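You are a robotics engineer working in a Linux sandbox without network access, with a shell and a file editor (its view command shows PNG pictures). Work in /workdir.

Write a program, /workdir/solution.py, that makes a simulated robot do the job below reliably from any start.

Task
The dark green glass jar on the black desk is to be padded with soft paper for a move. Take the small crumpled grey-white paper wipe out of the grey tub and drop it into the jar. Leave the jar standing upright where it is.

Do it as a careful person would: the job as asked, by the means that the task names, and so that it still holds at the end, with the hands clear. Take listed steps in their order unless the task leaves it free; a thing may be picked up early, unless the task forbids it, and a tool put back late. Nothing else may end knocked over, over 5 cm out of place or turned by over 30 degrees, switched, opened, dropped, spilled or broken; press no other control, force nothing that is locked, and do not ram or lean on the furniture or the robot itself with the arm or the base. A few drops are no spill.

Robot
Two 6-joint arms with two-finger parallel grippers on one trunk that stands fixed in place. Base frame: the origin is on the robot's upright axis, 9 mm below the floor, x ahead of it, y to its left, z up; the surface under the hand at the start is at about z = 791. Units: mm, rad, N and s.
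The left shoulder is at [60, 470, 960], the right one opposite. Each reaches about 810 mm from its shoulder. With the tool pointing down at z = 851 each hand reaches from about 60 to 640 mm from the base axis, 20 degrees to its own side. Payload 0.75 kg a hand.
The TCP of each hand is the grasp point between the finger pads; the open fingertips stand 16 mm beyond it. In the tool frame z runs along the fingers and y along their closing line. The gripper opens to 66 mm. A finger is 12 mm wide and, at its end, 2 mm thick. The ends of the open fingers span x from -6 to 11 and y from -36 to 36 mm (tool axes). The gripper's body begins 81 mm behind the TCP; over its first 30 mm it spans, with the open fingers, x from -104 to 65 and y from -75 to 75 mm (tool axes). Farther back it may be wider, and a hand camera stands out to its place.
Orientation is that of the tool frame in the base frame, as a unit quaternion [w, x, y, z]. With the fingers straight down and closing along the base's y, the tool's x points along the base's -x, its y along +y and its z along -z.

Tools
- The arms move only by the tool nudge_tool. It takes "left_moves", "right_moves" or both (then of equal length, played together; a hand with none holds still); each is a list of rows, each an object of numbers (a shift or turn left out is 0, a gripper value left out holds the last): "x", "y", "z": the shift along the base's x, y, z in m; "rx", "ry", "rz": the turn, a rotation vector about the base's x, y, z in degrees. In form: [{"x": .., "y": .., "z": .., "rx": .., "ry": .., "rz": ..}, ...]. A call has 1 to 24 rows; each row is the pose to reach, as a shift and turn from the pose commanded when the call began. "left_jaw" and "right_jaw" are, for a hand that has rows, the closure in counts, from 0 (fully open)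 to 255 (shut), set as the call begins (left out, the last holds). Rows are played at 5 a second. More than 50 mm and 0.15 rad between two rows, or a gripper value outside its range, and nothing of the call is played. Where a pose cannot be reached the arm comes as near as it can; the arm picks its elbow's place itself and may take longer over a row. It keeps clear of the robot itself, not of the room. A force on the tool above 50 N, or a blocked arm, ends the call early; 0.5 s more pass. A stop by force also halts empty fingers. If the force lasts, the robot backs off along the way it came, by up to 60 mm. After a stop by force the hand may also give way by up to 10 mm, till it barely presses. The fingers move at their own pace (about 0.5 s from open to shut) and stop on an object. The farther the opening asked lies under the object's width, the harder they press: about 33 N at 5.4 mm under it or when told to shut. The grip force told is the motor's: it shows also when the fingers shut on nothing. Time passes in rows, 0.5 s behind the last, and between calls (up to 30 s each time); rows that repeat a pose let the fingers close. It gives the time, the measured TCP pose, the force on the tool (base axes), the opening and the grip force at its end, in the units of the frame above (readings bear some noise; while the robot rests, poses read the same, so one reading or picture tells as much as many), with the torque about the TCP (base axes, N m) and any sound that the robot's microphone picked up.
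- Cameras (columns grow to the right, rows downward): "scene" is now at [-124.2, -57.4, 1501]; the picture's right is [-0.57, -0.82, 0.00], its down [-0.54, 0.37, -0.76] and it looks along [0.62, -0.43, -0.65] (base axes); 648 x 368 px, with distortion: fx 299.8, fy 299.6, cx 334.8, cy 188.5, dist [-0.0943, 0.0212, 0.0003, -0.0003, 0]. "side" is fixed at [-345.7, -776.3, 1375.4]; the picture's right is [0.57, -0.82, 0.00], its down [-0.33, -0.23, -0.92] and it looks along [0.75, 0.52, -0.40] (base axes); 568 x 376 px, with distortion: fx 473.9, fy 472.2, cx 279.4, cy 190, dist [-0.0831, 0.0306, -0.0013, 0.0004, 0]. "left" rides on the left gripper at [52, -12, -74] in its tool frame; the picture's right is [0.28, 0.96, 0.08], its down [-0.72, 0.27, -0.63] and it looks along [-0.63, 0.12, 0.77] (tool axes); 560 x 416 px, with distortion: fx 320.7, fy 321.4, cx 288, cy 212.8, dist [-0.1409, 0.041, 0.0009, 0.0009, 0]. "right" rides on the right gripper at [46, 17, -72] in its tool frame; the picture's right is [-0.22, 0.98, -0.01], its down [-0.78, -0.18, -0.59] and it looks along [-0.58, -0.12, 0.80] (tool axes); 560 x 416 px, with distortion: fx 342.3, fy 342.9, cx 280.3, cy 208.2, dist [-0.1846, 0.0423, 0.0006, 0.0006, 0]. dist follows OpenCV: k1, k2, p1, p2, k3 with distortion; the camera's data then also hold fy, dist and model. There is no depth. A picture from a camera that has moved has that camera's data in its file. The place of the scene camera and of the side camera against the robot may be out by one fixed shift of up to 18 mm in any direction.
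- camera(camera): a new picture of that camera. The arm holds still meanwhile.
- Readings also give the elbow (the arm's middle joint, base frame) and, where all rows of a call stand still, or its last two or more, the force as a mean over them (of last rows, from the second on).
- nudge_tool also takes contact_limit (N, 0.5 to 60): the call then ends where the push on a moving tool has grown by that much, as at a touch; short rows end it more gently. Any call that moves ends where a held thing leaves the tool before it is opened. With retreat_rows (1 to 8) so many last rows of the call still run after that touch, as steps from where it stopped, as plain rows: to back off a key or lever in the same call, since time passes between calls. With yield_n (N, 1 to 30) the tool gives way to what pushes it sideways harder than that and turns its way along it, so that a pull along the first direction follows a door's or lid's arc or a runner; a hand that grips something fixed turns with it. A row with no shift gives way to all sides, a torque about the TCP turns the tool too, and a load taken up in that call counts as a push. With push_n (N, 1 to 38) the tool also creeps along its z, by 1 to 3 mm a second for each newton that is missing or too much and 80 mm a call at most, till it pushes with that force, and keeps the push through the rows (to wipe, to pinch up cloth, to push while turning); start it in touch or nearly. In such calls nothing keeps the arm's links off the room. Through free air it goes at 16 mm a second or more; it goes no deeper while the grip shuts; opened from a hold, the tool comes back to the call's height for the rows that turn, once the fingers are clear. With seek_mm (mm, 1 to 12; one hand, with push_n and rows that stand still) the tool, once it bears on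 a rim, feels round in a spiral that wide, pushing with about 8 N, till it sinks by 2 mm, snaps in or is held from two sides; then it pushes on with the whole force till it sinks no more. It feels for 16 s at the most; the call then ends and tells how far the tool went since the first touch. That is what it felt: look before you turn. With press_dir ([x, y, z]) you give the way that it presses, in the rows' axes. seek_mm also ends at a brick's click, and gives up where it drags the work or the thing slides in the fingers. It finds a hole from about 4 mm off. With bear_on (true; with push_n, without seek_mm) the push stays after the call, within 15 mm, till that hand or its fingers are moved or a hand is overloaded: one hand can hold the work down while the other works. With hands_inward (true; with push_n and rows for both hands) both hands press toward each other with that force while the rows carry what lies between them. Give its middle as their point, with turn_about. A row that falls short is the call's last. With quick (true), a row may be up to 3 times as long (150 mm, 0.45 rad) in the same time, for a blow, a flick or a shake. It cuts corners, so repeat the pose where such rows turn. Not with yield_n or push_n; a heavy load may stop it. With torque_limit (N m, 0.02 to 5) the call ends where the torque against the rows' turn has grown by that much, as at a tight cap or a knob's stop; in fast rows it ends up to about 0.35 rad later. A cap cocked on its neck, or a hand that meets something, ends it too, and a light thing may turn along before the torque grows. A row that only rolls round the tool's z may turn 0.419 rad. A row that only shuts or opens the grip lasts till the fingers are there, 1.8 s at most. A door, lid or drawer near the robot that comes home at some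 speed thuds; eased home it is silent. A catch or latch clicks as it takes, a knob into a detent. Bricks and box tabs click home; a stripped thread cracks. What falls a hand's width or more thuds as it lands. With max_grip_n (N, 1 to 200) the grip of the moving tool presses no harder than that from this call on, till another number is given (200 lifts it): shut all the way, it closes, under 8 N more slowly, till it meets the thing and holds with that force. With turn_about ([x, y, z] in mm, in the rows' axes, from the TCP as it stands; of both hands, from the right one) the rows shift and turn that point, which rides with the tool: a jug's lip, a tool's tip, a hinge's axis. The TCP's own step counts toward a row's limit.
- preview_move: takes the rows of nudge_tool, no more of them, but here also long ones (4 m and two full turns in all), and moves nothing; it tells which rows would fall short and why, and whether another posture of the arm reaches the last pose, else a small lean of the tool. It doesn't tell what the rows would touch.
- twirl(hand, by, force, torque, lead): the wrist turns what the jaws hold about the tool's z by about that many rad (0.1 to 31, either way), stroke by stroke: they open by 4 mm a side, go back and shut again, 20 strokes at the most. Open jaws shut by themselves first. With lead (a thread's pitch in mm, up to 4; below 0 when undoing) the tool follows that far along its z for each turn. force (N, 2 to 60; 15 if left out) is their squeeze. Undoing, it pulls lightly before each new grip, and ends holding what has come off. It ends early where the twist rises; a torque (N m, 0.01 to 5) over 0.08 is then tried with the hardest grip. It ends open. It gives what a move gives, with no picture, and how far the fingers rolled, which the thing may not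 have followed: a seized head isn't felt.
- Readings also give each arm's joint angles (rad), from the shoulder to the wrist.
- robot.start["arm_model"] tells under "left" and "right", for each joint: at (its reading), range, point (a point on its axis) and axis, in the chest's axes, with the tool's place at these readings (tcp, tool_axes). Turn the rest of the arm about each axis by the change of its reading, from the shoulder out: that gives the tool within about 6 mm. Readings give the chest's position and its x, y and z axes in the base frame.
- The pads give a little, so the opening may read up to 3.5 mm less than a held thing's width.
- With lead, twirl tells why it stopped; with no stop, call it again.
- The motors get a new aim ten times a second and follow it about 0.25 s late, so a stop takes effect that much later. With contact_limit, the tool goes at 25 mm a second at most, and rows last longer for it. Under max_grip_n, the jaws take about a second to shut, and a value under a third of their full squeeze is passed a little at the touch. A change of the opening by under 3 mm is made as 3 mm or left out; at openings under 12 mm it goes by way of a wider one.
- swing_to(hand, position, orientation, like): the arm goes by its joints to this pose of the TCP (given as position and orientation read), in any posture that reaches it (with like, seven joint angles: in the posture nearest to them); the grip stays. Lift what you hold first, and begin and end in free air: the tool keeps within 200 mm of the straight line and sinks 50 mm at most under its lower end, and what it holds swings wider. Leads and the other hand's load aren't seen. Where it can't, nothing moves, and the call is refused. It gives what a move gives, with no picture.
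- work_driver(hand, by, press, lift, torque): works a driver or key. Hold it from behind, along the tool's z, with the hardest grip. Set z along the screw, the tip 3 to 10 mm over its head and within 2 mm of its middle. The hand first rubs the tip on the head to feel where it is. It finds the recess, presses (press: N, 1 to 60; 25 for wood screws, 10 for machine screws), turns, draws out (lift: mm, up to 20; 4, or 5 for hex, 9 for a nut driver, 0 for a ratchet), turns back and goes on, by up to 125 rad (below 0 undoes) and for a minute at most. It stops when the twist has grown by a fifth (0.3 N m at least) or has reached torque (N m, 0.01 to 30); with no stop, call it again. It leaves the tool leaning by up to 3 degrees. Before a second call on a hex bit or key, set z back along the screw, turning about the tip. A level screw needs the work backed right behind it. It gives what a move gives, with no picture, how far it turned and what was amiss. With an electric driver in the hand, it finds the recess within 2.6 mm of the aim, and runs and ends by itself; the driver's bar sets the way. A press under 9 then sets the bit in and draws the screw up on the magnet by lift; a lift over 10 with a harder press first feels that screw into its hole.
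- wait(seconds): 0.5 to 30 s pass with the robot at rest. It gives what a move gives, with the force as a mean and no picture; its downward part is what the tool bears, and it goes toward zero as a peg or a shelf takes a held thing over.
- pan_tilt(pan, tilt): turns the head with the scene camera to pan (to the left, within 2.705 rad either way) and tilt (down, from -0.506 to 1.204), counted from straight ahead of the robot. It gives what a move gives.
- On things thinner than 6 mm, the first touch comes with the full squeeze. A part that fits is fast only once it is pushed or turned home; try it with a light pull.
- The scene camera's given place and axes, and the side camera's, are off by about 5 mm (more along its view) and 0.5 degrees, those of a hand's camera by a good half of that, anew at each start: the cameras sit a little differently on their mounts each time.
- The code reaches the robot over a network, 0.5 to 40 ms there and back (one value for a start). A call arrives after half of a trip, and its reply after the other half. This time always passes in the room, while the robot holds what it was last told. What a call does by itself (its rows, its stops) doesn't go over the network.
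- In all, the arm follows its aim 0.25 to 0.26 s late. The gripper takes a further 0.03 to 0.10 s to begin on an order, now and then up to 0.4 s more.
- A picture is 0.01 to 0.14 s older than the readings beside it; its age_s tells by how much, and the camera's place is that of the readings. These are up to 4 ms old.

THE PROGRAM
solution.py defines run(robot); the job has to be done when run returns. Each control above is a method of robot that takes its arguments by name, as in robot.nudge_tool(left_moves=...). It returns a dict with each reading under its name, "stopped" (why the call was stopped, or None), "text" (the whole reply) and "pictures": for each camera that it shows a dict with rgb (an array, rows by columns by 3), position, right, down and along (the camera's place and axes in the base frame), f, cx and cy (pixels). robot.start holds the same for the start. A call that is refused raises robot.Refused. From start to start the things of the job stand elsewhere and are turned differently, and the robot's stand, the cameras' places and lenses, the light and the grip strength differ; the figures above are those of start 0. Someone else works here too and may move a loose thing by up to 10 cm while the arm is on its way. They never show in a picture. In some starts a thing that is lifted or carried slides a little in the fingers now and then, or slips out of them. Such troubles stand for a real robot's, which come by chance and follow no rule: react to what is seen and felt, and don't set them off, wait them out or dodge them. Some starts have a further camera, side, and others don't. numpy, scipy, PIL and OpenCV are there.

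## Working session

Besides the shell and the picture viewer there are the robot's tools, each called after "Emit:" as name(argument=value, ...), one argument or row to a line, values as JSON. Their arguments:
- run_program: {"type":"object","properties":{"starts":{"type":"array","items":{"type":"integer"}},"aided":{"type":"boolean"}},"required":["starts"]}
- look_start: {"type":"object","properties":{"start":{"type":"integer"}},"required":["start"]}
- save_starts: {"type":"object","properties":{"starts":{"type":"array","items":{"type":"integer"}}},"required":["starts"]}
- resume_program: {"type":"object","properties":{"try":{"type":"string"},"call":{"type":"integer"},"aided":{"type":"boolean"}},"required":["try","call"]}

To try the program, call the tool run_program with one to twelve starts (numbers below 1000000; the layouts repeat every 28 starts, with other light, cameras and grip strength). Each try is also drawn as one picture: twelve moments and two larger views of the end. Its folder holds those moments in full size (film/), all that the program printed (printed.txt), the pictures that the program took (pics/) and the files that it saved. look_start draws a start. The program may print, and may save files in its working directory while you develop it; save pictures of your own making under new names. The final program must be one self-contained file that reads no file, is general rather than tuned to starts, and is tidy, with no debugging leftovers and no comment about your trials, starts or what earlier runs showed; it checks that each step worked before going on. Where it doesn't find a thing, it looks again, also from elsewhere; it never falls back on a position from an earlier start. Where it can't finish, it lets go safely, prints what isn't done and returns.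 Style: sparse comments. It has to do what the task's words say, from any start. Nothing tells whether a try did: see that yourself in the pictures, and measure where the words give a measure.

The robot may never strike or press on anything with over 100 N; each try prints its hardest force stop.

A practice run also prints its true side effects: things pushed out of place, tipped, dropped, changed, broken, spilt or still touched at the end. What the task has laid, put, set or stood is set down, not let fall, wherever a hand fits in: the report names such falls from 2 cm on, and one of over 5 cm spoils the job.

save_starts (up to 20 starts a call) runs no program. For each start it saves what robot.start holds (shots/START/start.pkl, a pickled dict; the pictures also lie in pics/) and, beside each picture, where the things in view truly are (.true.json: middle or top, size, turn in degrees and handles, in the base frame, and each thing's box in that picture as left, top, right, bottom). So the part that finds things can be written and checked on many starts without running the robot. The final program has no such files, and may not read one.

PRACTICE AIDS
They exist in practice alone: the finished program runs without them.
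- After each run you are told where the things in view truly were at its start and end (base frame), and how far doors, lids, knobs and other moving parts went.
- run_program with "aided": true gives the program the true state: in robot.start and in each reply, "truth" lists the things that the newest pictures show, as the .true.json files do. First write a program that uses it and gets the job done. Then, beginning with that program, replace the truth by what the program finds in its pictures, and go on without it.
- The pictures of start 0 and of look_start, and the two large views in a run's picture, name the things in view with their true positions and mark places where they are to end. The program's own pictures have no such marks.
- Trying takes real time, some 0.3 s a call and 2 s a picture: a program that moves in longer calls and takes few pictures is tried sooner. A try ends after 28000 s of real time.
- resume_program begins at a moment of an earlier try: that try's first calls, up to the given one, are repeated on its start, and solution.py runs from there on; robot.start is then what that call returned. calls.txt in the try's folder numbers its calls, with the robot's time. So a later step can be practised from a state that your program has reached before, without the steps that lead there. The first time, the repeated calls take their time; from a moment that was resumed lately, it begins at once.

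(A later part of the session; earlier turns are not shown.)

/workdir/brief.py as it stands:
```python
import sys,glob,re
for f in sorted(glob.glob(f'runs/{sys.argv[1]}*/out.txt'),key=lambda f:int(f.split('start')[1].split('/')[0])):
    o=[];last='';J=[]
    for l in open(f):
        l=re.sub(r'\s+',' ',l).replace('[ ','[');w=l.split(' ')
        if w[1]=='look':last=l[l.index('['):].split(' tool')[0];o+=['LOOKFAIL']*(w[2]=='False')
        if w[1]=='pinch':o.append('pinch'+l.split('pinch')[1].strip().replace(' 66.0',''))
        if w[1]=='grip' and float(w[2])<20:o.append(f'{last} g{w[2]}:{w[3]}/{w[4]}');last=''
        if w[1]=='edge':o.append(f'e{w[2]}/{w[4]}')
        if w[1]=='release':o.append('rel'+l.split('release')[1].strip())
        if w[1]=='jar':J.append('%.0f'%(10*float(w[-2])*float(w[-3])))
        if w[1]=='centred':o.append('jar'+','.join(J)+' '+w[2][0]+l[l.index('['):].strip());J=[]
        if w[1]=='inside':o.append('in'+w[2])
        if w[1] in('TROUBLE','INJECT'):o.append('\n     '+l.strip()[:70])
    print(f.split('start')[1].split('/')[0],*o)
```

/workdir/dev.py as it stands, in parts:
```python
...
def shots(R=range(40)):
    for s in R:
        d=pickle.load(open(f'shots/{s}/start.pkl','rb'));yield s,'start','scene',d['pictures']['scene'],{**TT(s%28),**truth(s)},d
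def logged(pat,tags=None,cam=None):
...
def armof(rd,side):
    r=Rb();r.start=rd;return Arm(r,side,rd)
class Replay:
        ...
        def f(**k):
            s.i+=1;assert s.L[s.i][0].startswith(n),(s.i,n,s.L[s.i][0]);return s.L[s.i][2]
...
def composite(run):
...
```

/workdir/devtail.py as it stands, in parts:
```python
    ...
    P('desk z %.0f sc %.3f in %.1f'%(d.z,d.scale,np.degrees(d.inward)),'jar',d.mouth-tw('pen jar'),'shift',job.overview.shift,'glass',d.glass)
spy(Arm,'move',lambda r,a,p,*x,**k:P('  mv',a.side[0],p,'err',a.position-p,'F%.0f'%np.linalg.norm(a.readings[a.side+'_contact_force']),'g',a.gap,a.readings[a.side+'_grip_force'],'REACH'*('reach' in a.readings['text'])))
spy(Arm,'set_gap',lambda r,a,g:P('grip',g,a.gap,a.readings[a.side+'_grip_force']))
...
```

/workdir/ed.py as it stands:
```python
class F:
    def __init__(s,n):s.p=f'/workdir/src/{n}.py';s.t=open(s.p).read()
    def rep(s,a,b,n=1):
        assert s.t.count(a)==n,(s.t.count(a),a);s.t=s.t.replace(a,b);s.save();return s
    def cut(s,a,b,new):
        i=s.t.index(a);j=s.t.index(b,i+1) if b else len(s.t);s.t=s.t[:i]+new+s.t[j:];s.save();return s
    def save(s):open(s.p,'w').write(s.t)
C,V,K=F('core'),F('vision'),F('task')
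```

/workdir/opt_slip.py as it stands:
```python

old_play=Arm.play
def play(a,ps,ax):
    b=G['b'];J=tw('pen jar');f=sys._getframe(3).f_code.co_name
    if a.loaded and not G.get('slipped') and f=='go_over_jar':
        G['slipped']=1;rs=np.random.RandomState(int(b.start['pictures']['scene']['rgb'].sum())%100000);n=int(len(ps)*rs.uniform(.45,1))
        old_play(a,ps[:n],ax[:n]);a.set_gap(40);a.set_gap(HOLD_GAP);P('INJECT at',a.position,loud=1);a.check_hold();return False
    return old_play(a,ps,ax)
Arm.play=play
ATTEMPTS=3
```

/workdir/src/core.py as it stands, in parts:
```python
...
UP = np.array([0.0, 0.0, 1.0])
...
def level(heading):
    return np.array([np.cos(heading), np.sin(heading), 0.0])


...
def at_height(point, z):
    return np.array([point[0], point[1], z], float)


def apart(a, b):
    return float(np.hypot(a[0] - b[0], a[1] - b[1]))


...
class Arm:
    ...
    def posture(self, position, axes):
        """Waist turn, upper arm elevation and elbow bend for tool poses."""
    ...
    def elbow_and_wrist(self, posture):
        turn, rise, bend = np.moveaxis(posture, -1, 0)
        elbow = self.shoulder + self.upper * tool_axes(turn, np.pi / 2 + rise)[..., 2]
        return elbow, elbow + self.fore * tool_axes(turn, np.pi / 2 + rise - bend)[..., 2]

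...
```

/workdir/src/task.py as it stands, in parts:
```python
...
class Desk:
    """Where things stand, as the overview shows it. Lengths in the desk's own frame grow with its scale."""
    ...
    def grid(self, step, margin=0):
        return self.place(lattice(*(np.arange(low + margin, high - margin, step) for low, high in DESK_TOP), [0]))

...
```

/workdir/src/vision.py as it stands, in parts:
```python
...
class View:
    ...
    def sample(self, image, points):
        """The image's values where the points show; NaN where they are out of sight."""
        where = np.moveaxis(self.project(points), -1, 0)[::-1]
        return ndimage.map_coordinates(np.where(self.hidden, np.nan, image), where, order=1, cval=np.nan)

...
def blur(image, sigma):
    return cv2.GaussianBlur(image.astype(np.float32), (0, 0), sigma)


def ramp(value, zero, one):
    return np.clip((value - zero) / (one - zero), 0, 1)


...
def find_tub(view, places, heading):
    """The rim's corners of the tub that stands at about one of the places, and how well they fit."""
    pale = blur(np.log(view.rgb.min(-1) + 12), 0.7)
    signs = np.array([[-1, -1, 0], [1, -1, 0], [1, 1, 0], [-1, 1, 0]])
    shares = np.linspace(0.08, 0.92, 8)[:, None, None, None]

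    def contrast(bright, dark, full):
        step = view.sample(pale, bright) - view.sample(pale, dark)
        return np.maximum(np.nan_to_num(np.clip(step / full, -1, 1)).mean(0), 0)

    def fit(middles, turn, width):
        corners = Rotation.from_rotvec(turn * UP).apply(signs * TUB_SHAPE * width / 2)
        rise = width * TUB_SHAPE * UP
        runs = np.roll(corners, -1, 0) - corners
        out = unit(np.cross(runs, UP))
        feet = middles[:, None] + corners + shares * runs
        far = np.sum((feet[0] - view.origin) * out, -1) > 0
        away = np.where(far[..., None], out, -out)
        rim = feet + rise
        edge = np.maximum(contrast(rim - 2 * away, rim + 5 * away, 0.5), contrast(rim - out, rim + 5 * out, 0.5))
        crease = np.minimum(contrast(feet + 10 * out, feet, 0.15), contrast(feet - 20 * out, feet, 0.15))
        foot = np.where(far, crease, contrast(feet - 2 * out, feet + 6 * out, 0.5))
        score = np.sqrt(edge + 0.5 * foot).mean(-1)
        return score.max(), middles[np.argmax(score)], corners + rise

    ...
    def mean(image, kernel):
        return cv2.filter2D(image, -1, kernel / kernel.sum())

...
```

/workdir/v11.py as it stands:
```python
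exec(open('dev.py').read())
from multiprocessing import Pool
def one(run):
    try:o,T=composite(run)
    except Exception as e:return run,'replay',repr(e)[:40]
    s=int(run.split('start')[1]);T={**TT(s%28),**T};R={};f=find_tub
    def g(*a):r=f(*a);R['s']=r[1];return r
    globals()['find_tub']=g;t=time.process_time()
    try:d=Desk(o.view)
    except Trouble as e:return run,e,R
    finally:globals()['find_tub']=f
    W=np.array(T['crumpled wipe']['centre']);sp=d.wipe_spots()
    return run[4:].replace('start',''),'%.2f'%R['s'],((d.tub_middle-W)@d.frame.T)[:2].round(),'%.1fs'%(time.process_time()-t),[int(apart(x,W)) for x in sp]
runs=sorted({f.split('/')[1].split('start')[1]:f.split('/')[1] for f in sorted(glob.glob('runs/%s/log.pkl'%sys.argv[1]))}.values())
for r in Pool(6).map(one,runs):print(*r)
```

View /workdir/pics/m.png

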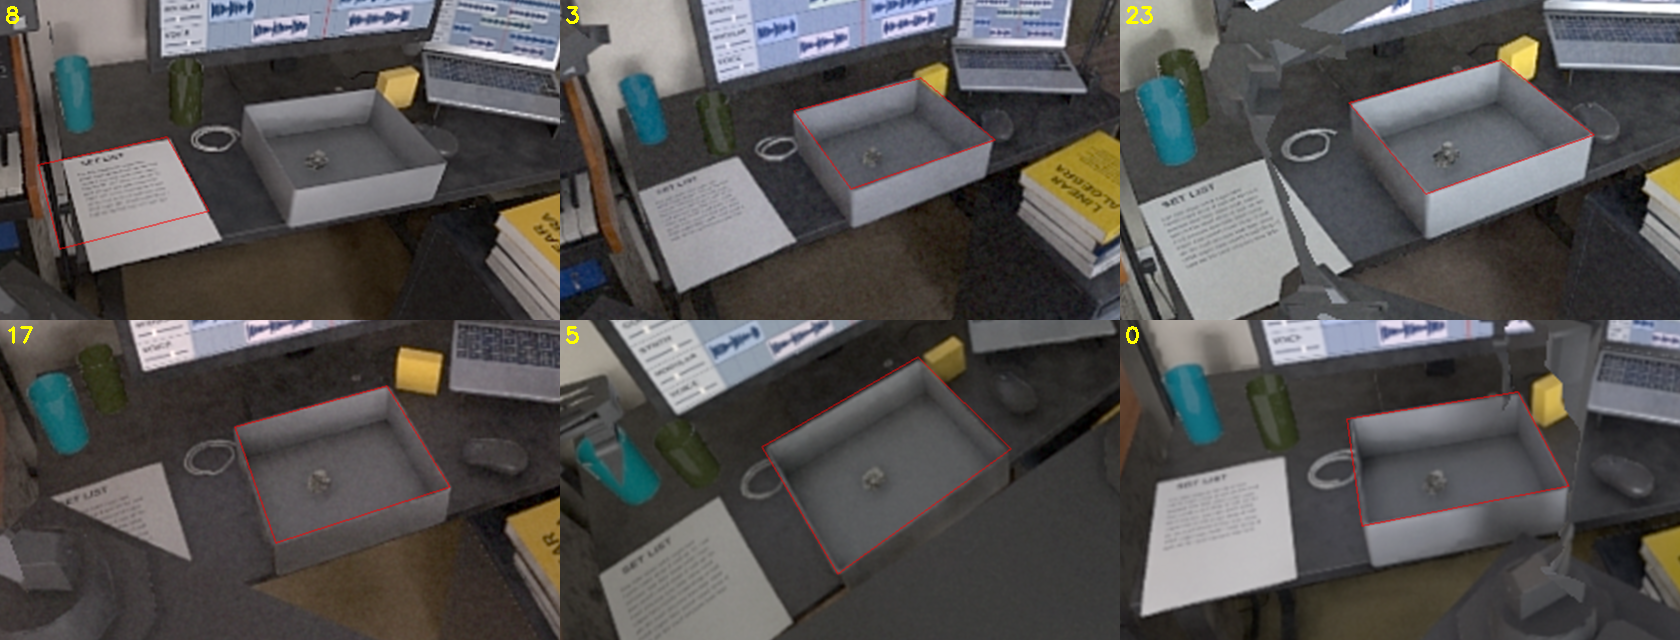

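```bash
cd /workdir && cat > v13.py <<'E'
exec(open('dev.py').read())
runs=sorted({f.split('/')[1].split('start')[1]:f.split('/')[1] for f in sorted(glob.glob('runs/01[2-9]*/log.pkl'))}.values());A=[]
for run in runs:
    o,T=composite(run);v=o.view;s=int(run.split('start')[1]);T={**TT(s%28),**T};find_tub=lambda *a:(np.zeros((4,3)),1);d=Desk(v)
    pale=blur(np.log(v.rgb.min(-1)+12),0.7);m=np.nanmedian(v.sample(pale,d.grid(6,100)));b=blur(pale,4)
    A.append([v.sample(b,at_height(T[n]['centre'],d.z)[None]+30*d.frame[0])[0]-m if n in T else np.nan for n in('grey parts tub','set list')])
print(np.round(np.array(A).T*100))
E
python v13.py
```

```text
[[ 28.  15.  nan  11.  29.  14.  36.  nan  27.  11.  23.  18.  18.  32.  nan  nan   4.  nan  20.  33.   2.]
 [-17.  66.  77.  nan  77.  71.  92.  73.  90.  97.  73.  70.  78.  82.  82.  nan  66.  73.  66.  nan  58.]]
```

```bash
cd /workdir && python - <<'E'
from ed import *
V.rep('''    signs = np.array([[-1, -1, 0]''','''    papery = ramp(blur(pale, 4.0) - np.nanmedian(view.sample(pale, places)), 0.4, 0.65)
    signs = np.array([[-1, -1, 0]''')
V.rep('''        score = np.sqrt(edge + 0.5 * foot).mean(-1)
''','''        floor = np.nan_to_num(view.sample(papery, middles + 30 * level(heading)))
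        score = np.sqrt(edge + 0.5 * foot).mean(-1) - 0.4 * floor
''')
E
sed -i 's/Pool(6)/Pool(2)/' v11.py; OMP_NUM_THREADS=1 python v11.py '01[2-9]*' | awk '{printf "%s | ", $0} END{print ""}' | sed 's/[0-9.]*s \[[0-9, ]*\]//g'; python build.py dev opt_slip.py && python mock.py 016_start9
```

```text
17 0.88 [ -6. -35.]  | 19 1.01 [  4. -20.]  | 13 0.96 [  1. -48.]  | 15 1.04 [  3. -24.]  | 2 1.14 [-25. -21.]  | 26 1.12 [-21. -35.]  | 27 0.95 [  0. -18.]  | 4 0.95 [-16. -50.]  | 7 0.94 [ -6. -26.]  | 0 0.91 [ 10. -22.]  | 1 1.08 [-16. -32.]  | 10 0.92 [-13. -18.]  | 18 1.02 [-12. -19.]  | 25 0.93 [ -9. -26.]  | 8 0.89 [-10. -53.]  | 20 0.92 [  9. -24.]  | 23 0.98 [  2. -41.]  | 3 0.91 [  3. -48.]  | 5 0.90 [ -3. -32.]  | 6 0.94 [-10. -23.]  | 9 1.00 [  2. -22.]  | 
long [517, 601, 759]
built 1198
The wipe is in the jar.
```

Emit:
run_program(
  starts=[11,12,14,21,20],
  aided=true,
)

```text
start 11: the program ran to its end; ended at 95 s after 68 calls; force stops 0; side effects: the hand isn't clear of scrap; picture: runs/017_start11/film.png
truly, at the start (base frame, mm): crumpled wipe middle [426.0, -78.0, 706.0]; pen jar middle [629.0, 102.0, 748.0], turned 50.0 degrees; synthesizer high b key middle [440.0, 408.0, 788.0], turned to -0.0 degrees (shut 0.0, open 4.0); grey parts tub middle [407.0, -104.0, 733.0], turned -92.0 degrees; synthesizer high a sharp key middle [480.0, 417.0, 797.0], turned to -0.0 degrees (shut 0.0, open 4.0); synthesizer high a key middle [440.0, 430.0, 788.0], turned to -0.0 degrees (shut 0.0, open 4.0); set list middle [432.0, 233.0, 693.0], its own corners [[299.0, 325.0, 693.0], [307.0, 131.0, 695.0], [565.0, 141.0, 693.0], [558.0, 335.0, 693.0]], 100% lying open; synthesizer high g sharp key middle [480.0, 439.0, 797.0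], turned to -0.0 degrees (shut 0.0, open 4.0); synthesizer volume knob middle [548.0, 432.0, 833.0], turned to 0.0 degrees (shut 0.0, open 270.0); synthesizer high g key middle [441.0, 452.0, 788.0], turned to -0.0 degrees (shut 0.0, open 4.0); synthesizer high f sharp key middle [481.0, 461.0, 797.0], turned to -0.0 degrees (shut 0.0, open 4.0); synthesizer tempo knob middle [597.0, 438.0, 873.0], turned to 0.0 degrees (shut 0.0, open 270.0); synthesizer high f key middle [442.0, 474.0, 788.0], turned to -0.0 degrees (shut 0.0, open 4.0); synthesizer high e key middle [442.0, 495.0, 788.0], turned to -0.0 degrees (shut 0.0, open 4.0); synthesizer release knob middle [550.0, 489.0, 833.0], turned to 0.0 degrees (shut 0.0, open 270.0); synthesizer spread knob middle [599.0, 481.0, 873.0], turned to 270.0 degrees (shut 0.0, open 270.0)
truly, at the end (base frame, mm): crumpled wipe middle [415.0, 132.0, 705.0]; pen jar middle [629.0, 102.0, 748.0], turned 50.0 degrees; set list middle [432.0, 233.0, 693.0], its own corners [[299.0, 325.0, 693.0], [307.0, 131.0, 695.0], [565.0, 141.0, 693.0], [558.0, 335.0, 693.0]], 100% lying open; coiled data cable middle [547.0, 65.0, 695.0]; grey parts tub middle [407.0, -104.0, 733.0], turned -92.0 degrees; drinking glass middle [665.0, 229.0, 754.0], turned -107.0 degrees; synthesizer high b key middle [440.0, 408.0, 788.0], turned to -0.0 degrees (shut 0.0, open 4.0); travel flask middle [381.0, -780.0, 1025.0], turned -92.0 degrees; synthesizer high a sharp key middle [480.0, 417.0, 797.0], turned to -0.0 degrees (shut 0.0, open 4.0); synthesizer high a key middle [440.0, 430.0, 788.0], turned to -0.0 degrees (shut 0.0, open 4.0); synthesizer high g sharp key middle [480.0, 439.0, 797.0], turned to -0.0 degrees (shut 0.0, open 4.0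); synthesizer high g key middle [441.0, 452.0, 788.0], turned to -0.0 degrees (shut 0.0, open 4.0); synthesizer high f sharp key middle [481.0, 461.0, 797.0], turned to -0.0 degrees (shut 0.0, open 4.0); synthesizer volume knob middle [548.0, 432.0, 833.0], turned to 0.0 degrees (shut 0.0, open 270.0); synthesizer high f key middle [442.0, 474.0, 788.0], turned to -0.0 degrees (shut 0.0, open 4.0); studio rack monitor knob middle [420.0, 465.0, 586.0], turned to 135.0 degrees (shut 0.0, open 270.0)
truly, parts that move: synthesizer high b key turns from 0 (shut) to 4 (open) degrees: -0 at the start, -0 to -0 on the way, -0 at the end; synthesizer high a sharp key turns from 0 (shut) to 4 (open) degrees: -0 at the start, -0 to -0 on the way, -0 at the end; synthesizer high a key turns from 0 (shut) to 4 (open) degrees: -0 at the start, -0 to -0 on the way, -0 at the end; synthesizer high g sharp key turns from 0 (shut) to 4 (open) degrees: -0 at the start, -0 to -0 on the way, -0 at the end; synthesizer volume knob turns from 0 (shut) to 270 (open) degrees: 0 at the start, 0 to 0 on the way, 0 at the end; synthesizer high g key turns from 0 (shut) to 4 (open) degrees: -0 at the start, -0 to -0 on the way, -0 at the end; synthesizer high f sharp key turns from 0 (shut) to 4 (open) degrees: -0 at the start, -0 to -0 on the way, -0 at the end; synthesizer tempo knob turns from 0 (shut) to 270 (open) degrees: 0 at the start, 0 to 0 on the way, 0 at the end
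37 INJECT at [442.6  46.3 874.9]
39 TROUBLE Slipped('the wipe is not in the fingers')
71 TROUBLE Trouble('the wipe is no longer where it was')
96 TROUBLE Trouble('the wipe is no longer where it was')
Not done: the wipe has not been put into the jar (the wipe is no longer where it was).

start 12: the program ran to its end; ended at 59 s after 45 calls; force stops 0; side effects: none; picture: runs/017_start12/film.png
truly, at the start (base frame, mm): crumpled wipe middle [356.0, -122.0, 788.0]; pen jar middle [557.0, 161.0, 836.0], turned -26.0 degrees; grey parts tub middle [337.0, -150.0, 817.0], turned -91.0 degrees; set list middle [358.0, 231.0, 773.0], its own corners [[206.0, 333.0, 773.0], [218.0, 114.0, 775.0], [510.0, 130.0, 773.0], [498.0, 349.0, 773.0]], 100% lying open; coiled data cable middle [454.0, 43.0, 775.0]; memory stick middle [500.0, -136.0, 778.0], turned -43.0 degrees; synthesizer high b key middle [362.0, 429.0, 881.0], turned to -0.0 degrees (shut 0.0, open 4.0); synthesizer high a sharp key middle [408.0, 441.0, 891.0], turned to -0.0 degrees (shut 0.0, open 4.0); synthesizer high a key middle [363.0, 454.0, 881.0], turned to -0.0 degrees (shut 0.0, open 4.0); computer mouse middle [297.0, -392.0, 794.0], turned -127.0 degrees; synthesizer high g sharp key middle [408.0, 465.0, 891.0], turned to -0.0 degrees (shut 0.0, open 4.0); synthesizer high g key middle [363.0, 478.0, 881.0], turned to -0.0 degrees (shut 0.0, open 4.0); note block middle [491.0, -360.0, 814.0], turned -74.0 degrees; synthesizer volume knob middle [484.0, 458.0, 932.0], turned to 0.0 degrees (shut 0.0, open 270.0); synthesizer high f sharp key middle [408.0, 490.0, 891.0], turned to -0.0 degrees (shut 0.0, open 4.0)
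truly, at the end (base frame, mm): crumpled wipe middle [556.0, 169.0, 793.0]; pen jar middle [557.0, 161.0, 836.0], turned -26.0 degrees; set list middle [358.0, 231.0, 773.0], its own corners [[206.0, 333.0, 773.0], [218.0, 114.0, 775.0], [510.0, 130.0, 773.0], [498.0, 349.0, 773.0]], 100% lying open; coiled data cable middle [455.0, 43.0, 775.0]; drinking glass middle [615.0, 278.0, 845.0], turned -71.0 degrees; synthesizer high b key middle [362.0, 429.0, 881.0], turned to -0.0 degrees (shut 0.0, open 4.0); synthesizer high a sharp key middle [408.0, 441.0, 891.0], turned to -0.0 degrees (shut 0.0, open 4.0); synthesizer volume knob middle [484.0, 458.0, 932.0], turned to 0.0 degrees (shut 0.0, open 270.0); synthesizer high a key middle [363.0, 454.0, 881.0], turned to -0.0 degrees (shut 0.0, open 4.0); travel flask middle [321.0, -915.0, 1149.0], turned -91.0 degrees; synthesizer high g sharp key middle [408.0, 465.0, 891.0], turned to -0.0 degrees (shut 0.0, open 4.0); synthesizer tempo knob middle [540.0, 466.0, 976.0], turned to 0.0 degrees (shut 0.0, open 270.0); synthesizer high g key middle [363.0, 478.0, 881.0], turned to -0.0 degrees (shut 0.0, open 4.0); synthesizer high f sharp key middle [408.0, 490.0, 891.0], turned to -0.0 degrees (shut 0.0, open 4.0); modular synth power switch middle [630.0, 402.0, 1151.0], turned to -0.0 degrees (shut 0.0, open 50.0); laptop enter button middle [412.0, -734.0, 829.0], slid to -0.0 (shut 0.0, open 3.0)
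truly, parts that move: synthesizer high b key turns from 0 (shut) to 4 (open) degrees: -0 at the start, -0 to -0 on the way, -0 at the end; synthesizer high a sharp key turns from 0 (shut) to 4 (open) degrees: -0 at the start, -0 to -0 on the way, -0 at the end; synthesizer high a key turns from 0 (shut) to 4 (open) degrees: -0 at the start, -0 to -0 on the way, -0 at the end; synthesizer high g sharp key turns from 0 (shut) to 4 (open) degrees: -0 at the start, -0 to -0 on the way, -0 at the end; synthesizer high g key turns from 0 (shut) to 4 (open) degrees: -0 at the start, -0 to -0 on the way, -0 at the end; synthesizer volume knob turns from 0 (shut) to 270 (open) degrees: 0 at the start, 0 to 0 on the way, 0 at the end; synthesizer high f sharp key turns from 0 (shut) to 4 (open) degrees: -0 at the start, -0 to -0 on the way, -0 at the end; synthesizer power switch turns from 0 (shut) to 50 (open) degrees: -0 at the start, -0 to -0 on the way, -0 at the end
26 MOVED crumpled wipe [356.0, -122.0, 788.0] [361.0, -127.0, 788.0]
26 MOVED grey parts tub [337.0, -150.0, 817.0] [342.0, -156.0, 817.0]
27 MOVED crumpled wipe [361.0, -127.0, 788.0] [364.0, -133.0, 788.0]
27 MOVED grey parts tub [342.0, -156.0, 817.0] [347.0, -162.0, 817.0]
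29 MOVED grey parts tub [347.0, -162.0, 817.0] [360.0, -158.0, 817.0]
29 MOVED memory stick [500.0, -136.0, 778.0] [506.0, -136.0, 778.0]
40 INJECT at [384.   46.8 971.1]
The wipe is in the jar.

start 14: the program ran to its end; ended at 104 s after 72 calls; force stops 0; side effects: none; picture: runs/017_start14/film.png
truly, at the start (base frame, mm): crumpled wipe middle [387.0, 16.0, 709.0]; pen jar middle [563.0, 302.0, 752.0], turned 36.0 degrees; orange patch cable source plug middle [509.0, 564.0, 1040.0], turned -83.0 degrees; modular synth power switch middle [571.0, 517.0, 1037.0], turned to -0.0 degrees (shut 0.0, open 50.0); synthesizer power switch middle [475.0, 527.0, 877.0], turned to -0.0 degrees (shut 0.0, open 50.0); synthesizer tempo knob middle [482.0, 563.0, 880.0], turned to 0.0 degrees (shut 0.0, open 270.0); green patch cable middle [545.0, 609.0, 1082.0]; green patch cable source plug middle [500.0, 644.0, 1040.0], turned -83.0 degrees; synthesizer volume knob middle [433.0, 550.0, 840.0], turned to 0.0 degrees (shut 0.0, open 270.0); synthesizer spread knob middle [477.0, 608.0, 880.0], turned to 270.0 degrees (shut 0.0, open 270.0); synthesizer high a sharp key middle [366.0, 525.0, 803.0], turned to -0.0 degrees (shut 0.0, open 4.0); grey parts tub middle [372.0, -12.0, 737.0], turned -83.0 degrees; synthesizer high b key middle [327.0, 509.0, 794.0], turned to -0.0 degrees (shut 0.0, open 4.0); synthesizer high g sharp key middle [364.0, 547.0, 803.0], turned to -0.0 degrees (shut 0.0, open 4.0); synthesizer release knob middle [426.0, 608.0, 840.0], turned to 0.0 degrees (shut 0.0, open 270.0); synthesizer high a key middle [325.0, 531.0, 794.0], turned to -0.0 degrees (shut 0.0, open 4.0)
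truly, at the end (base frame, mm): crumpled wipe middle [558.0, 293.0, 719.0]; pen jar middle [563.0, 302.0, 752.0], turned 36.0 degrees; set list middle [346.0, 332.0, 696.0], its own corners [[198.0, 404.0, 696.0], [235.0, 210.0, 698.0], [495.0, 259.0, 696.0], [458.0, 454.0, 696.0]], 100% lying open; coiled data cable middle [488.0, 179.0, 698.0]; travel flask middle [448.0, -700.0, 1036.0], turned -83.0 degrees; synthesizer high a sharp key middle [366.0, 525.0, 803.0], turned to -0.0 degrees (shut 0.0, open 4.0); synthesizer high b key middle [327.0, 509.0, 794.0], turned to -0.0 degrees (shut 0.0, open 4.0); synthesizer volume knob middle [433.0, 550.0, 840.0], turned to 0.0 degrees (shut 0.0, open 270.0); drinking glass middle [619.0, 419.0, 762.0], turned -113.0 degrees; synthesizer tempo knob middle [482.0, 563.0, 880.0], turned to 0.0 degrees (shut 0.0, open 270.0); synthesizer high g sharp key middle [364.0, 547.0, 803.0], turned to -0.0 degrees (shut 0.0, open 4.0); synthesizer high a key middle [325.0, 531.0, 794.0], turned to -0.0 degrees (shut 0.0, open 4.0); modular synth power switch middle [571.0, 517.0, 1037.0], turned to -0.0 degrees (shut 0.0, open 50.0); synthesizer high f sharp key middle [361.0, 570.0, 803.0], turned to -0.0 degrees (shut 0.0, open 4.0); synthesizer high g key middle [322.0, 554.0, 794.0], turned to -0.0 degrees (shut 0.0, open 4.0); orange patch cable source plug middle [509.0, 564.0, 1040.0], turned -83.0 degrees
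truly, parts that move: modular synth power switch turns from 0 (shut) to 50 (open) degrees: -0 at the start, -0 to -0 on the way, -0 at the end; synthesizer power switch turns from 0 (shut) to 50 (open) degrees: -0 at the start, -0 to -0 on the way, -0 at the end; synthesizer tempo knob turns from 0 (shut) to 270 (open) degrees: 0 at the start, 0 to 0 on the way, 0 at the end; synthesizer volume knob turns from 0 (shut) to 270 (open) degrees: 0 at the start, 0 to 0 on the way, 0 at the end; synthesizer spread knob turns from 0 (shut) to 270 (open) degrees: 270 at the start, 270 to 270 on the way, 270 at the end; synthesizer high a sharp key turns from 0 (shut) to 4 (open) degrees: -0 at the start, -0 to -0 on the way, -0 at the end; synthesizer high b key turns from 0 (shut) to 4 (open) degrees: -0 at the start, -0 to -0 on the way, -0 at the end; synthesizer high g sharp key turns from 0 (shut) to 4 (open) degrees: -0 at the start, -0 to -0 on the way, -0 at the end
24 MOVED crumpled wipe [388.0, 15.0, 709.0] [391.0, 10.0, 709.0]
24 MOVED grey parts tub [373.0, -14.0, 737.0] [377.0, -18.0, 737.0]
26 MOVED grey parts tub [376.0, -17.0, 737.0] [360.0, -29.0, 737.0]
38 INJECT at [408.6 171.6 887.2]
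40 TROUBLE Slipped('the wipe is not in the fingers')
The wipe is in the jar.

start 21: the program ran to its end; ended at 111 s after 90 calls; force stops 0; side effects: the hand isn't clear of scrap; picture: runs/017_start21/film.png
truly, at the start (base frame, mm): crumpled wipe middle [636.0, 276.0, 802.0]; pen jar middle [594.0, 613.0, 850.0], turned -108.0 degrees
truly, at the end (base frame, mm): crumpled wipe middle [618.0, 510.0, 803.0]; pen jar middle [594.0, 613.0, 850.0], turned -108.0 degrees; coiled data cable middle [621.0, 492.0, 789.0]; memory stick middle [681.0, 425.0, 791.0], turned 23.0 degrees; set list middle [391.0, 535.0, 787.0], its own corners [[210.0, 504.0, 786.0], [371.0, 352.0, 789.0], [573.0, 567.0, 787.0], [412.0, 719.0, 787.0]], 100% lying open; drinking glass middle [606.0, 744.0, 858.0], turned -18.0 degrees; grey parts tub middle [641.0, 241.0, 832.0], turned -47.0 degrees; synthesizer high a sharp key middle [283.0, 723.0, 906.0], turned to -0.0 degrees (shut 0.0, open 4.0); synthesizer high b key middle [258.0, 683.0, 896.0], turned to -0.0 degrees (shut 0.0, open 4.0); note block middle [892.0, 179.0, 803.0], turned -44.0 degrees; synthesizer volume knob middle [326.0, 790.0, 947.0], turned to 0.0 degrees (shut 0.0, open 270.0); synthesizer high a key middle [241.0, 702.0, 896.0], turned to -0.0 degrees (shut 0.0, open 4.0); synthesizer high g sharp key middle [266.0, 742.0, 906.0], turned to -0.0 degrees (shut 0.0, open 4.0)
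truly, parts that move: synthesizer high b key turns from 0 (shut) to 4 (open) degrees: -0 at the start, -0 to -0 on the way, -0 at the end; synthesizer high a key turns from 0 (shut) to 4 (open) degrees: -0 at the start, -0 to -0 on the way, -0 at the end; synthesizer high a sharp key turns from 0 (shut) to 4 (open) degrees: -0 at the start, -0 to -0 on the way, -0 at the end; synthesizer high g key turns from 0 (shut) to 4 (open) degrees: -0 at the start, -0 to -0 on the way, -0 at the end; synthesizer high g sharp key turns from 0 (shut) to 4 (open) degrees: -0 at the start, -0 to -0 on the way, -0 at the end; synthesizer high f key turns from 0 (shut) to 4 (open) degrees: -0 at the start, -0 to -0 on the way, -0 at the end; synthesizer high f sharp key turns from 0 (shut) to 4 (open) degrees: -0 at the start, -0 to -0 on the way, -0 at the end; synthesizer high e key turns from 0 (shut) to 4 (open) degrees: -0 at the start, -0 to -0 on the way, -0 at the end
37 INJECT at [ 525.9  488.6 1000.2]
54 TROUBLE Trouble('the wipe is not seen in the jar')
81 TROUBLE Trouble("the fingers have caught only the wipe's edge")
111 TROUBLE Trouble("the fingers have caught only the wipe's edge")
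Not done: the wipe has not been put into the jar (the fingers have caught only the wipe's edge).

start 20: the program ran to its end; ended at 114 s after 81 calls; force stops 0; side effects: the hand isn't clear of scrap; picture: runs/017_start20/film.png
truly, at the start (base frame, mm): crumpled wipe middle [454.0, -549.0, 794.0]; pen jar middle [690.0, -278.0, 843.0], turned 60.0 degrees; synthesizer low e key middle [547.0, 464.0, 890.0], turned to -0.0 degrees (shut 0.0, open 4.0); synthesizer low f key middle [545.0, 439.0, 890.0], turned to -0.0 degrees (shut 0.0, open 4.0); synthesizer low d key middle [550.0, 490.0, 890.0], turned to -0.0 degrees (shut 0.0, open 4.0); synthesizer low g key middle [543.0, 414.0, 890.0], turned to -0.0 degrees (shut 0.0, open 4.0); synthesizer low c key middle [552.0, 515.0, 890.0], turned to -0.0 degrees (shut 0.0, open 4.0); synthesizer low a key middle [540.0, 389.0, 890.0], turned to -0.0 degrees (shut 0.0, open 4.0); synthesizer low b key middle [538.0, 363.0, 890.0], turned to -0.0 degrees (shut 0.0, open 4.0); synthesizer low d sharp key middle [594.0, 473.0, 900.0], turned to -0.0 degrees (shut 0.0, open 4.0); synthesizer low f sharp key middle [590.0, 422.0, 900.0], turned to -0.0 degrees (shut 0.0, open 4.0); synthesizer low c sharp key middle [597.0, 498.0, 900.0], turned to -0.0 degrees (shut 0.0, open 4.0); synthesizer mid c key middle [536.0, 338.0, 890.0], turned to -0.0 degrees (shut 0.0, open 4.0); synthesizer low g sharp key middle [587.0, 397.0, 900.0], turned to -0.0 degrees (shut 0.0, open 4.0); synthesizer mod wheel middle [566.0, 573.0, 888.0], turned to 0.0 degrees (shut 0.0, open 70.0); synthesizer low a sharp key middle [585.0, 372.0, 900.0], turned to -0.0 degrees (shut 0.0, open 4.0)
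truly, at the end (base frame, mm): crumpled wipe middle [614.0, -388.0, 796.0]; pen jar middle [690.0, -278.0, 843.0], turned 60.0 degrees; coiled data cable middle [544.0, -385.0, 781.0]; set list middle [484.0, -191.0, 780.0], its own corners [[337.0, -75.0, 779.0], [332.0, -299.0, 781.0], [631.0, -306.0, 779.0], [636.0, -82.0, 779.0]], 100% lying open; drinking glass middle [757.0, -181.0, 847.0], turned -146.0 degrees; synthesizer low e key middle [547.0, 464.0, 890.0], turned to -0.0 degrees (shut 0.0, open 4.0); synthesizer low f key middle [545.0, 439.0, 890.0], turned to -0.0 degrees (shut 0.0, open 4.0); synthesizer low d key middle [550.0, 490.0, 890.0], turned to -0.0 degrees (shut 0.0, open 4.0); synthesizer low g key middle [543.0, 414.0, 890.0], turned to -0.0 degrees (shut 0.0, open 4.0); synthesizer low c key middle [552.0, 515.0, 890.0], turned to -0.0 degrees (shut 0.0, open 4.0); synthesizer low a key middle [540.0, 389.0, 890.0], turned to -0.0 degrees (shut 0.0, open 4.0); grey parts tub middle [432.0, -577.0, 825.0], turned -95.0 degrees; synthesizer low b key middle [538.0, 363.0, 890.0], turned to -0.0 degrees (shut 0.0, open 4.0); synthesizer low d sharp key middle [594.0, 473.0, 900.0], turned to -0.0 degrees (shut 0.0, open 4.0); synthesizer low f sharp key middle [590.0, 422.0, 900.0], turned to -0.0 degrees (shut 0.0, open 4.0); synthesizer low c sharp key middle [597.0, 498.0, 900.0], turned to -0.0 degrees (shut 0.0, open 4.0)
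truly, parts that move: synthesizer low e key turns from 0 (shut) to 4 (open) degrees: -0 at the start, -0 to -0 on the way, -0 at the end; synthesizer low f key turns from 0 (shut) to 4 (open) degrees: -0 at the start, -0 to -0 on the way, -0 at the end; synthesizer low d key turns from 0 (shut) to 4 (open) degrees: -0 at the start, -0 to -0 on the way, -0 at the end; synthesizer low g key turns from 0 (shut) to 4 (open) degrees: -0 at the start, -0 to -0 on the way, -0 at the end; synthesizer low c key turns from 0 (shut) to 4 (open) degrees: -0 at the start, -0 to -0 on the way, -0 at the end; synthesizer low a key turns from 0 (shut) to 4 (open) degrees: -0 at the start, -0 to -0 on the way, -0 at the end; synthesizer low b key turns from 0 (shut) to 4 (open) degrees: -0 at the start, -0 to -0 on the way, -0 at the end; synthesizer low d sharp key turns from 0 (shut) to 4 (open) degrees: -0 at the start, -0 to -0 on the way, -0 at the end
34 INJECT at [ 508.1 -376.5  981.1]
36 TROUBLE Slipped('the wipe is not in the fingers')
82 TROUBLE Trouble("the fingers have caught only the wipe's edge")
114 TROUBLE Trouble("the fingers have caught only the wipe's edge")
Not done: the wipe has not been put into the jar (the fingers have caught only the wipe's edge).
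```

```bash
cd /workdir && for s in 12 14; do echo == $s; grep -vE "upright|tub 0|tub 1|spots" runs/017_start$s/out.txt | awk '/pinch/{p=1} /release/{exit} p||/desk/' | cut -c1-100; done; python brief.py 017
```

```text
== 12
8 desk z 762 sc 1.004 in -0.3 jar [  7.4  14.2 -12. ] shift [0. 0. 0.] glass [635.4 300.4 762. ]
18 desk z 762 sc 1.004 in -0.3 jar [  0.1  10.4 -12. ] shift [-7.3 -3.9  0. ] glass [628.  296.5 762
18 pinch [-63.  22.   0.] 66.0 clr 34
23   mv l [347.3 -97.1 891.9] err [ 2.  -2.3 -2.7] F10 g 66.0 0.0 
23 look True 3 [ 1.7  4.3 -9.2] m-1.0 tool [ 24.9  -1.3 109.4]
25   mv l [ 350.5 -103.4  816.2] err [ 0.1  1.7 -7.6] F8 g 66.0 0.1 
25 look True 4 [ 7.4  3.  -6. ] m1.1 tool [-9.   3.7 32.7]
26 MOVED crumpled wipe [356.0, -122.0, 788.0] [361.0, -127.0, 788.0]
26 MOVED grey parts tub [337.0, -150.0, 817.0] [342.0, -156.0, 817.0]
26   mv l [ 361.7 -115.6  797.1] err [-0.3  1.9  0.8] F35 g 66.0 0.1 
26 look True 5 [ 5.5  3.  -5.5] m2.3 tool [-4.6 -0.  18.6]
27 MOVED crumpled wipe [361.0, -127.0, 788.0] [364.0, -133.0, 788.0]
27 MOVED grey parts tub [342.0, -156.0, 817.0] [347.0, -162.0, 817.0]
27   mv l [ 364.8 -120.7  797.6] err [ 0.6 -0.6  0.2] F37 g 66.0 0.0 
29 MOVED grey parts tub [347.0, -162.0, 817.0] [360.0, -158.0, 817.0]
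29 MOVED memory stick [500.0, -136.0, 778.0] [506.0, -136.0, 778.0]
29 STOP pick stopped in row 2 (left hand): the held thing left the tool; the commanded pose is now t
29 grip 11.0 10.1 3.1
29 edge 10.0 q 0.82
31   mv l [ 363.7 -122.9  816.3] err [-2.2  2.6  4.5] F13 g 10.8 2.5 
33   mv l [ 355.3 -106.8  899.4] err [ 1.9 -2.6 -1.6] F10 g 11.0 2.3 
34   mv l [334.4 -64.9 946. ] err [ 2.2 -3.5  9.5] F31 g 11.0 2.5 
== 14
5 desk z 693 sc 0.912 in 6.5 jar [11.1  4.7 -3.3] shift [0. 0. 0.] glass [642.8 429.3 693. ]
15 desk z 693 sc 0.912 in 6.5 jar [14.2 -4.2 -3.3] shift [ 2.9 -7.6 -0. ] glass [645.9 420.3 693. ]
15 pinch [-54.  10.   0.] 66.0 clr 39
20   mv l [384.8  19.2 815.9] err [-0.8  2.6 -5. ] F18 g 65.9 0.0 
20 look True 4 [ 5.3 -2.1 -6.3] m0.6 tool [  6.9   2.3 108.5]
22   mv l [383.9  20.4 740.8] err [-0.9 -0.4 -4.1] F6 g 65.9 0.0 
22 look True 5 [ 2.9 -1.7 -6.1] m0.6 tool [-2.1  2.2 34.8]
23   mv l [389.3  15.1 716.7] err [-1.9  2.2  1.3] F22 g 65.9 0.2 
24 MOVED crumpled wipe [388.0, 15.0, 709.0] [391.0, 10.0, 709.0]
24 MOVED grey parts tub [373.0, -14.0, 737.0] [377.0, -18.0, 737.0]
24   mv l [389.3  15.1 716.7] err [ 1.5 -2.6  1.4] F24 g 65.9 0.0 
25   mv l [389.3  15.1 716.7] err [ 0.9 -1.1  1.2] F22 g 65.9 0.0 
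25 look True 6 [-0.   0.7 -3. ] m1.8 tool [ 0.8 -0.1 12. ]
26 MOVED grey parts tub [376.0, -17.0, 737.0] [360.0, -29.0, 737.0]
26 STOP pick stopped in row 1 (left hand): the held thing left the tool; the commanded pose is now t
26 grip 11.0 14.7 1.3
26 edge 16.0 q 0.84
28   mv l [393.7  18.1 737.5] err [-2.6  3.7 -5.1] F9 g 10.6 4.1 
30   mv l [387.2  26.9 812.1] err [ 2.6 -3.7  0.8] F11 g 14.4 1.3 
32   mv l [360.1  63.4 865.7] err [ 0.5 -0.4  4.5] F18 g 9.6 5.0 
11 pinch[-56. 28. 0.] clr 22 [4.4 2.1 1.4] m1.1 g11.0:14.7/1.9 e18.0/0.76 rel[-2. 36. 180.] clr 35  g11.0:10.6/0.1 
     37 INJECT at [442.6 46.3 874.9]  g5.0:5.4/0.1 
     39 TROUBLE Slipped('the wipe is not in the fingers') pinch[-57. 12. 0.] clr 22 pinch[-44. 10. 0.] clr 26 LOOKFAIL 
     71 TROUBLE Trouble('the wipe is no longer where it was') pinch[-44. 10. 0.] clr 27 LOOKFAIL 
     96 TROUBLE Trouble('the wipe is no longer where it was')
12 pinch[-63. 22. 0.] clr 34 [5.5 3. -5.5] m2.3 g11.0:10.1/3.1 e10.0/0.82 rel[-0. 36. 180.] clr 95  g11.0:11.0/0.1 
     40 INJECT at [384. 46.8 971.1]  g5.0:4.1/0.6  g5.0:4.1/0.2 rel[-0. 36. 180.] clr 95 e14.5/0.30 jar8,3,4,4 T[-16. -7. 5.] in0.96
14 pinch[-54. 10. 0.] clr 39 [-0. 0.7 -3. ] m1.8 g11.0:14.7/1.3 e16.0/0.84 rel[2. 36. 180.] clr 32  g11.0:11.5/0.0 
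     38 INJECT at [408.6 171.6 887.2]  g5.0:5.1/0.0 
     40 TROUBLE Slipped('the wipe is not in the fingers') pinch[-57. 10. 0.] clr 46 pinch[-85. 10. 0.] clr 23 [-1.6 0.7 1.1] m1.2 g11.0:14.4/1.8 e15.0/0.90 rel[2. 36. 180.] clr 32 e16.0/0.73 jar6,5,3,1 T[3. -1. 16.] in0.96
20 pinch[-11. 10. 0.] clr 43 [0.5 -1.7 -4.8] m0.7 g11.0:11.8/5.2 e21.5/0.82 rel[-5. 36. 180.] clr 59  g11.0:10.7/0.1 
     34 INJECT at [508.1 -376.5 981.1]  g5.0:5.5/0.1 
     36 TROUBLE Slipped('the wipe is not in the fingers') pinch[-22. 10. -0.] clr 34 pinch[19. 8. 0.] clr 21 [2.8 -2.8 -5.9] m1.3 g11.0:12.6/3.4 e39.0/0.84 
     82 TROUBLE Trouble("the fingers have caught only the wipe's edge") LOOKFAIL pinch[18. 10. 0.] clr 23 [4.9 -3.1 -7.3] m1.5 g11.0:10.4/4.6 e42.0/0.80 
     114 TROUBLE Trouble("the fingers have caught only the wipe's edge")
21 pinch[-18. 10. 0.] clr 46 [0.5 -0. -3.3] m0.8 g11.0:12.5/4.0 e22.0/0.75 rel[43. 36. 180.] clr 76  g11.0:11.4/0.1 
     37 INJECT at [525.9 488.6 1000.2]  g5.0:4.6/0.0 rel[43. 36. 180.] clr 76 e14.5/0.14 jar5,5,5,4,5 T[17. -109. -110.] in0.50 in0.50 
     54 TROUBLE Trouble('the wipe is not seen in the jar') pinch[-46. 10. 0.] clr 29 [6.3 3.8 -1.1] m2.2 g11.0:12.2/3.0 e36.0/0.86 
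     81 TROUBLE Trouble("the fingers have caught only the wipe's edge") pinch[-46. 10. 0.] clr 23 [6.2 2.8 -1.2] m1.9 g11.0:11.8/3.6 e37.5/0.81 
     111 TROUBLE Trouble("the fingers have caught only the wipe's edge")
```

```bash
cd /workdir && cat > an5.py <<'E'
exec(open('dev.py').read())
for f in sorted(glob.glob('runs/%s/log.pkl'%sys.argv[1])):
    L=pickle.load(open(f,'rb'));rd=dict(L[0][2]);row=[];t0=None
    for i,(n,k,o) in enumerate(L):
        if not n.startswith('nudge'):continue
        rd.update(o);rd['pictures']=L[0][2]['pictures']
        if not n.endswith('pick'):row=[];continue
        h='left' if 'left_moves' in k else 'right';a=armof(rd,h)
        if k.get(h+'_jaw',0)>150:
            tb=[x[2]['T'].get('grey parts tub',{}).get('centre',[0,0,0]) for x in (L[i-8],L[min(i+3,len(L)-1)])]
            if len(row)>1:print(f.split('/')[1][1:].replace('start',''),'drag%3.0f'%apart(*tb),*row)
            row=[];continue
        if a.gap<30:continue
        F=np.array(o[h+'_contact_force']);M=np.array(o[h+'_torque']);q=a.posture(a.position,a.axes);e,w=a.elbow_and_wrist(q);ax=np.cross(level(q[0]),UP)
        row.append('%4.1f/%4.1f|'%tuple((np.cross((a.position-p)/1000,F)+M)@ax for p in(a.shoulder,e)))
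E
python an5.py '01[2567]*'
```

```text
12_17 drag  1 -0.5/-4.8|  2.8/ 2.9|  0.1/-4.2| -2.2/-4.2| -3.0/-3.7|
12_19 drag  0 -0.5/-4.1|  2.7/ 2.5|  0.2/-3.3| -0.2/-3.7|
12_19 drag  7 -0.9/ 5.1| -0.4/-4.8| -0.4/-4.8| -1.7/-5.5|
12_26 drag 29  3.8/ 2.8| -1.3/-5.3|  1.0/-3.0|  4.8/ 7.0|
15_0 drag  0  2.0/ 1.9|  2.5/ 2.6| -0.7/-4.9| -0.2/-4.4| -0.5/ 4.3| -3.8/-2.8|
15_1 drag  0  3.7/ 2.9| -1.8/-5.9| -3.6/-7.1|
15_10 drag  1 -0.5/ 5.1| -0.5/-4.6| -0.6/-4.4| -1.1/-4.9| -0.6/-4.6|
15_18 drag  0 -0.2/-4.0|  3.2/ 3.2| -0.4/-4.7| -0.9/-5.3|
15_18 drag 20  4.2/ 3.5|  0.9/-0.9|  0.9/-4.2|
15_25 drag  0 -0.7/-4.4|  2.6/ 2.7| -0.9/-4.9| -0.7/-4.6|
15_25 drag  0 -0.9/-5.1|  2.1/ 2.0| -1.1/-5.1| -1.4/-5.4|  0.3/ 5.1| -3.5/-3.6|
15_25 drag  0 -0.7/-4.6|  2.8/ 2.9| -0.3/-4.3| -1.2/-4.2|
15_25 drag  0 -1.1/-4.9|  2.4/ 2.1| -0.6/-4.3| -0.7/-4.7|
15_8 drag  4  4.0/ 3.5| -2.0/-6.2| -1.8/-6.0|
16_20 drag  6 -1.4/-5.2|  2.7/ 2.8|  1.1/-3.7|  0.0/-5.0| -1.2/-4.7|
16_23 drag  0 -1.6/-5.5|  2.7/ 2.8| -0.9/-4.9| -1.4/-5.1|
16_3 drag  1 -0.1/-1.7|  3.3/ 2.5| -2.4/-6.2| -2.7/-6.2| -1.5/-4.4|
16_5 drag  4  2.7/ 2.5|  0.4/-3.8| -0.6/-4.4| -0.1/-4.0|
16_6 drag  0  2.9/ 2.9| -2.0/-6.5| -2.8/-6.9|
16_9 drag  0  1.0/ 6.6| -0.8/-5.2| -1.9/-6.0|
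17_11 drag  0 -0.6/ 5.3| -0.6/-4.9| -1.1/-5.0| -1.0/-5.1|
17_12 drag 24  3.9/ 3.5|  3.7/ 3.0|  0.2/-5.6| -1.1/-6.2|
17_14 drag 22 -1.2/-5.2|  1.6/-0.2|  0.3/-4.9|  0.3/-5.0|  5.7/ 8.1|
17_14 drag  0 -1.1/-4.9|  2.8/ 2.6|  0.1/-4.0| -2.3/-2.7| -3.4/-3.3|
17_20 drag  0 -0.7/-4.1|  2.7/ 2.8| -0.5/-4.5| -0.7/-4.9|
17_20 drag  0 -2.2/-6.2|  2.9/ 2.8| -1.8/-5.8| -3.2/-7.0|
17_20 drag  0 -2.0/-6.2|  3.7/ 3.2| -0.9/-6.0| -2.2/-6.2| -0.7/ 0.8| -3.1/-5.3|
17_21 drag  0 -2.1/-5.1|  4.0/ 3.3| -2.4/-6.9| -3.9/-7.9|
17_21 drag  0 -1.6/-4.7|  3.9/ 3.3| -1.0/-5.9| -2.8/-6.0|
17_21 drag  0 -2.7/-6.7|  3.6/ 3.0| -2.5/-7.0| -2.3/-6.7|
```

```bash
cd /workdir && sed -i "s#row.append('%4.1f/%4.1f|'.*#row.append('%3.0f/%3.0f|'%(F@level(q[0]),F[2]))#" an5.py && sed -i "s#'drag%3.0f'%apart(\*tb),#'drag%3.0f r%.0f'%(apart(*tb),apart(a.position,a.shoulder)),#" an5.py && python an5.py '01[2567]*'
```

```text
12_17 drag  1 r395 -13/  5|   5/  5| -11/  9| -10/ -0|  -7/ -4|
12_19 drag  0 r405 -11/  4|   4/  6|  -9/  7| -11/  5|
12_19 drag  7 r689  29/ -8| -25/  7| -27/  9| -31/  7|
12_26 drag 29 r685   3/  6| -23/  4| -22/  7|  27/  1|
15_0 drag  0 r357   1/  7|   3/  8| -13/  5| -13/  4|  13/ -8|  -2/-11|
15_1 drag  0 r656   4/  6| -25/  4| -31/  2|
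15_10 drag  1 r693  26/ -6| -21/  6| -21/  6| -28/  7| -28/  8|
15_18 drag  0 r451 -12/  4|   5/  6| -13/  6| -16/  5|
15_18 drag 20 r667   6/  6|  -7/  4| -26/ 11|
15_25 drag  0 r451 -13/  3|   5/  5| -13/  6| -14/  4|
15_25 drag  0 r397 -16/  2|   4/  5| -13/  6| -15/  4|  14/ -9|  -7/ -6|
15_25 drag  0 r395 -12/  3|   5/  6| -11/  7| -11/  2|
15_25 drag  0 r425 -13/  2|   3/  5| -11/  6| -14/  5|
15_8 drag  4 r666   6/  6| -26/  3| -26/  4|
16_20 drag  6 r406 -14/ -1|   4/  7| -13/  9| -16/  6| -13/  1|
16_23 drag  0 r469 -15/ -0|   5/  5| -14/  4| -15/  1|
16_3 drag  1 r647  -8/  1|   4/  5| -28/  2| -28/  1| -21/  2|
16_5 drag  4 r686   5/  4| -22/  8| -23/  6| -25/  8|
16_6 drag  0 r613   6/  4| -24/  7| -27/  6|
16_9 drag  0 r657  30/ -4| -23/  6| -26/  6|
17_11 drag  0 r655  26/ -7| -22/  7| -22/  6| -25/  7|
17_12 drag 24 r666   7/  6|   6/  5| -34/  8| -37/  7|
17_14 drag 22 r562 -18/  3|  -3/  5| -20/ 10| -22/  9|  22/  1|
17_14 drag  0 r451 -15/  2|   4/  5| -12/  8|  -5/ -3|  -6/ -5|
17_20 drag  0 r404 -11/  1|   4/  7| -13/  5| -14/  3|
17_20 drag  0 r566 -22/ -1|   6/  4| -20/  3| -24/  0|
17_20 drag  0 r566 -21/ -1|   5/  6| -23/  5| -22/  2|   4/ -3| -16/ -2|
17_21 drag  0 r610 -21/ -1|   6/  6| -27/  3| -32/  1|
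17_21 drag  0 r558 -17/ -1|   6/  6| -22/  5| -20/ -0|
17_21 drag  0 r563 -23/ -2|   5/  6| -24/  2| -25/  2|
```

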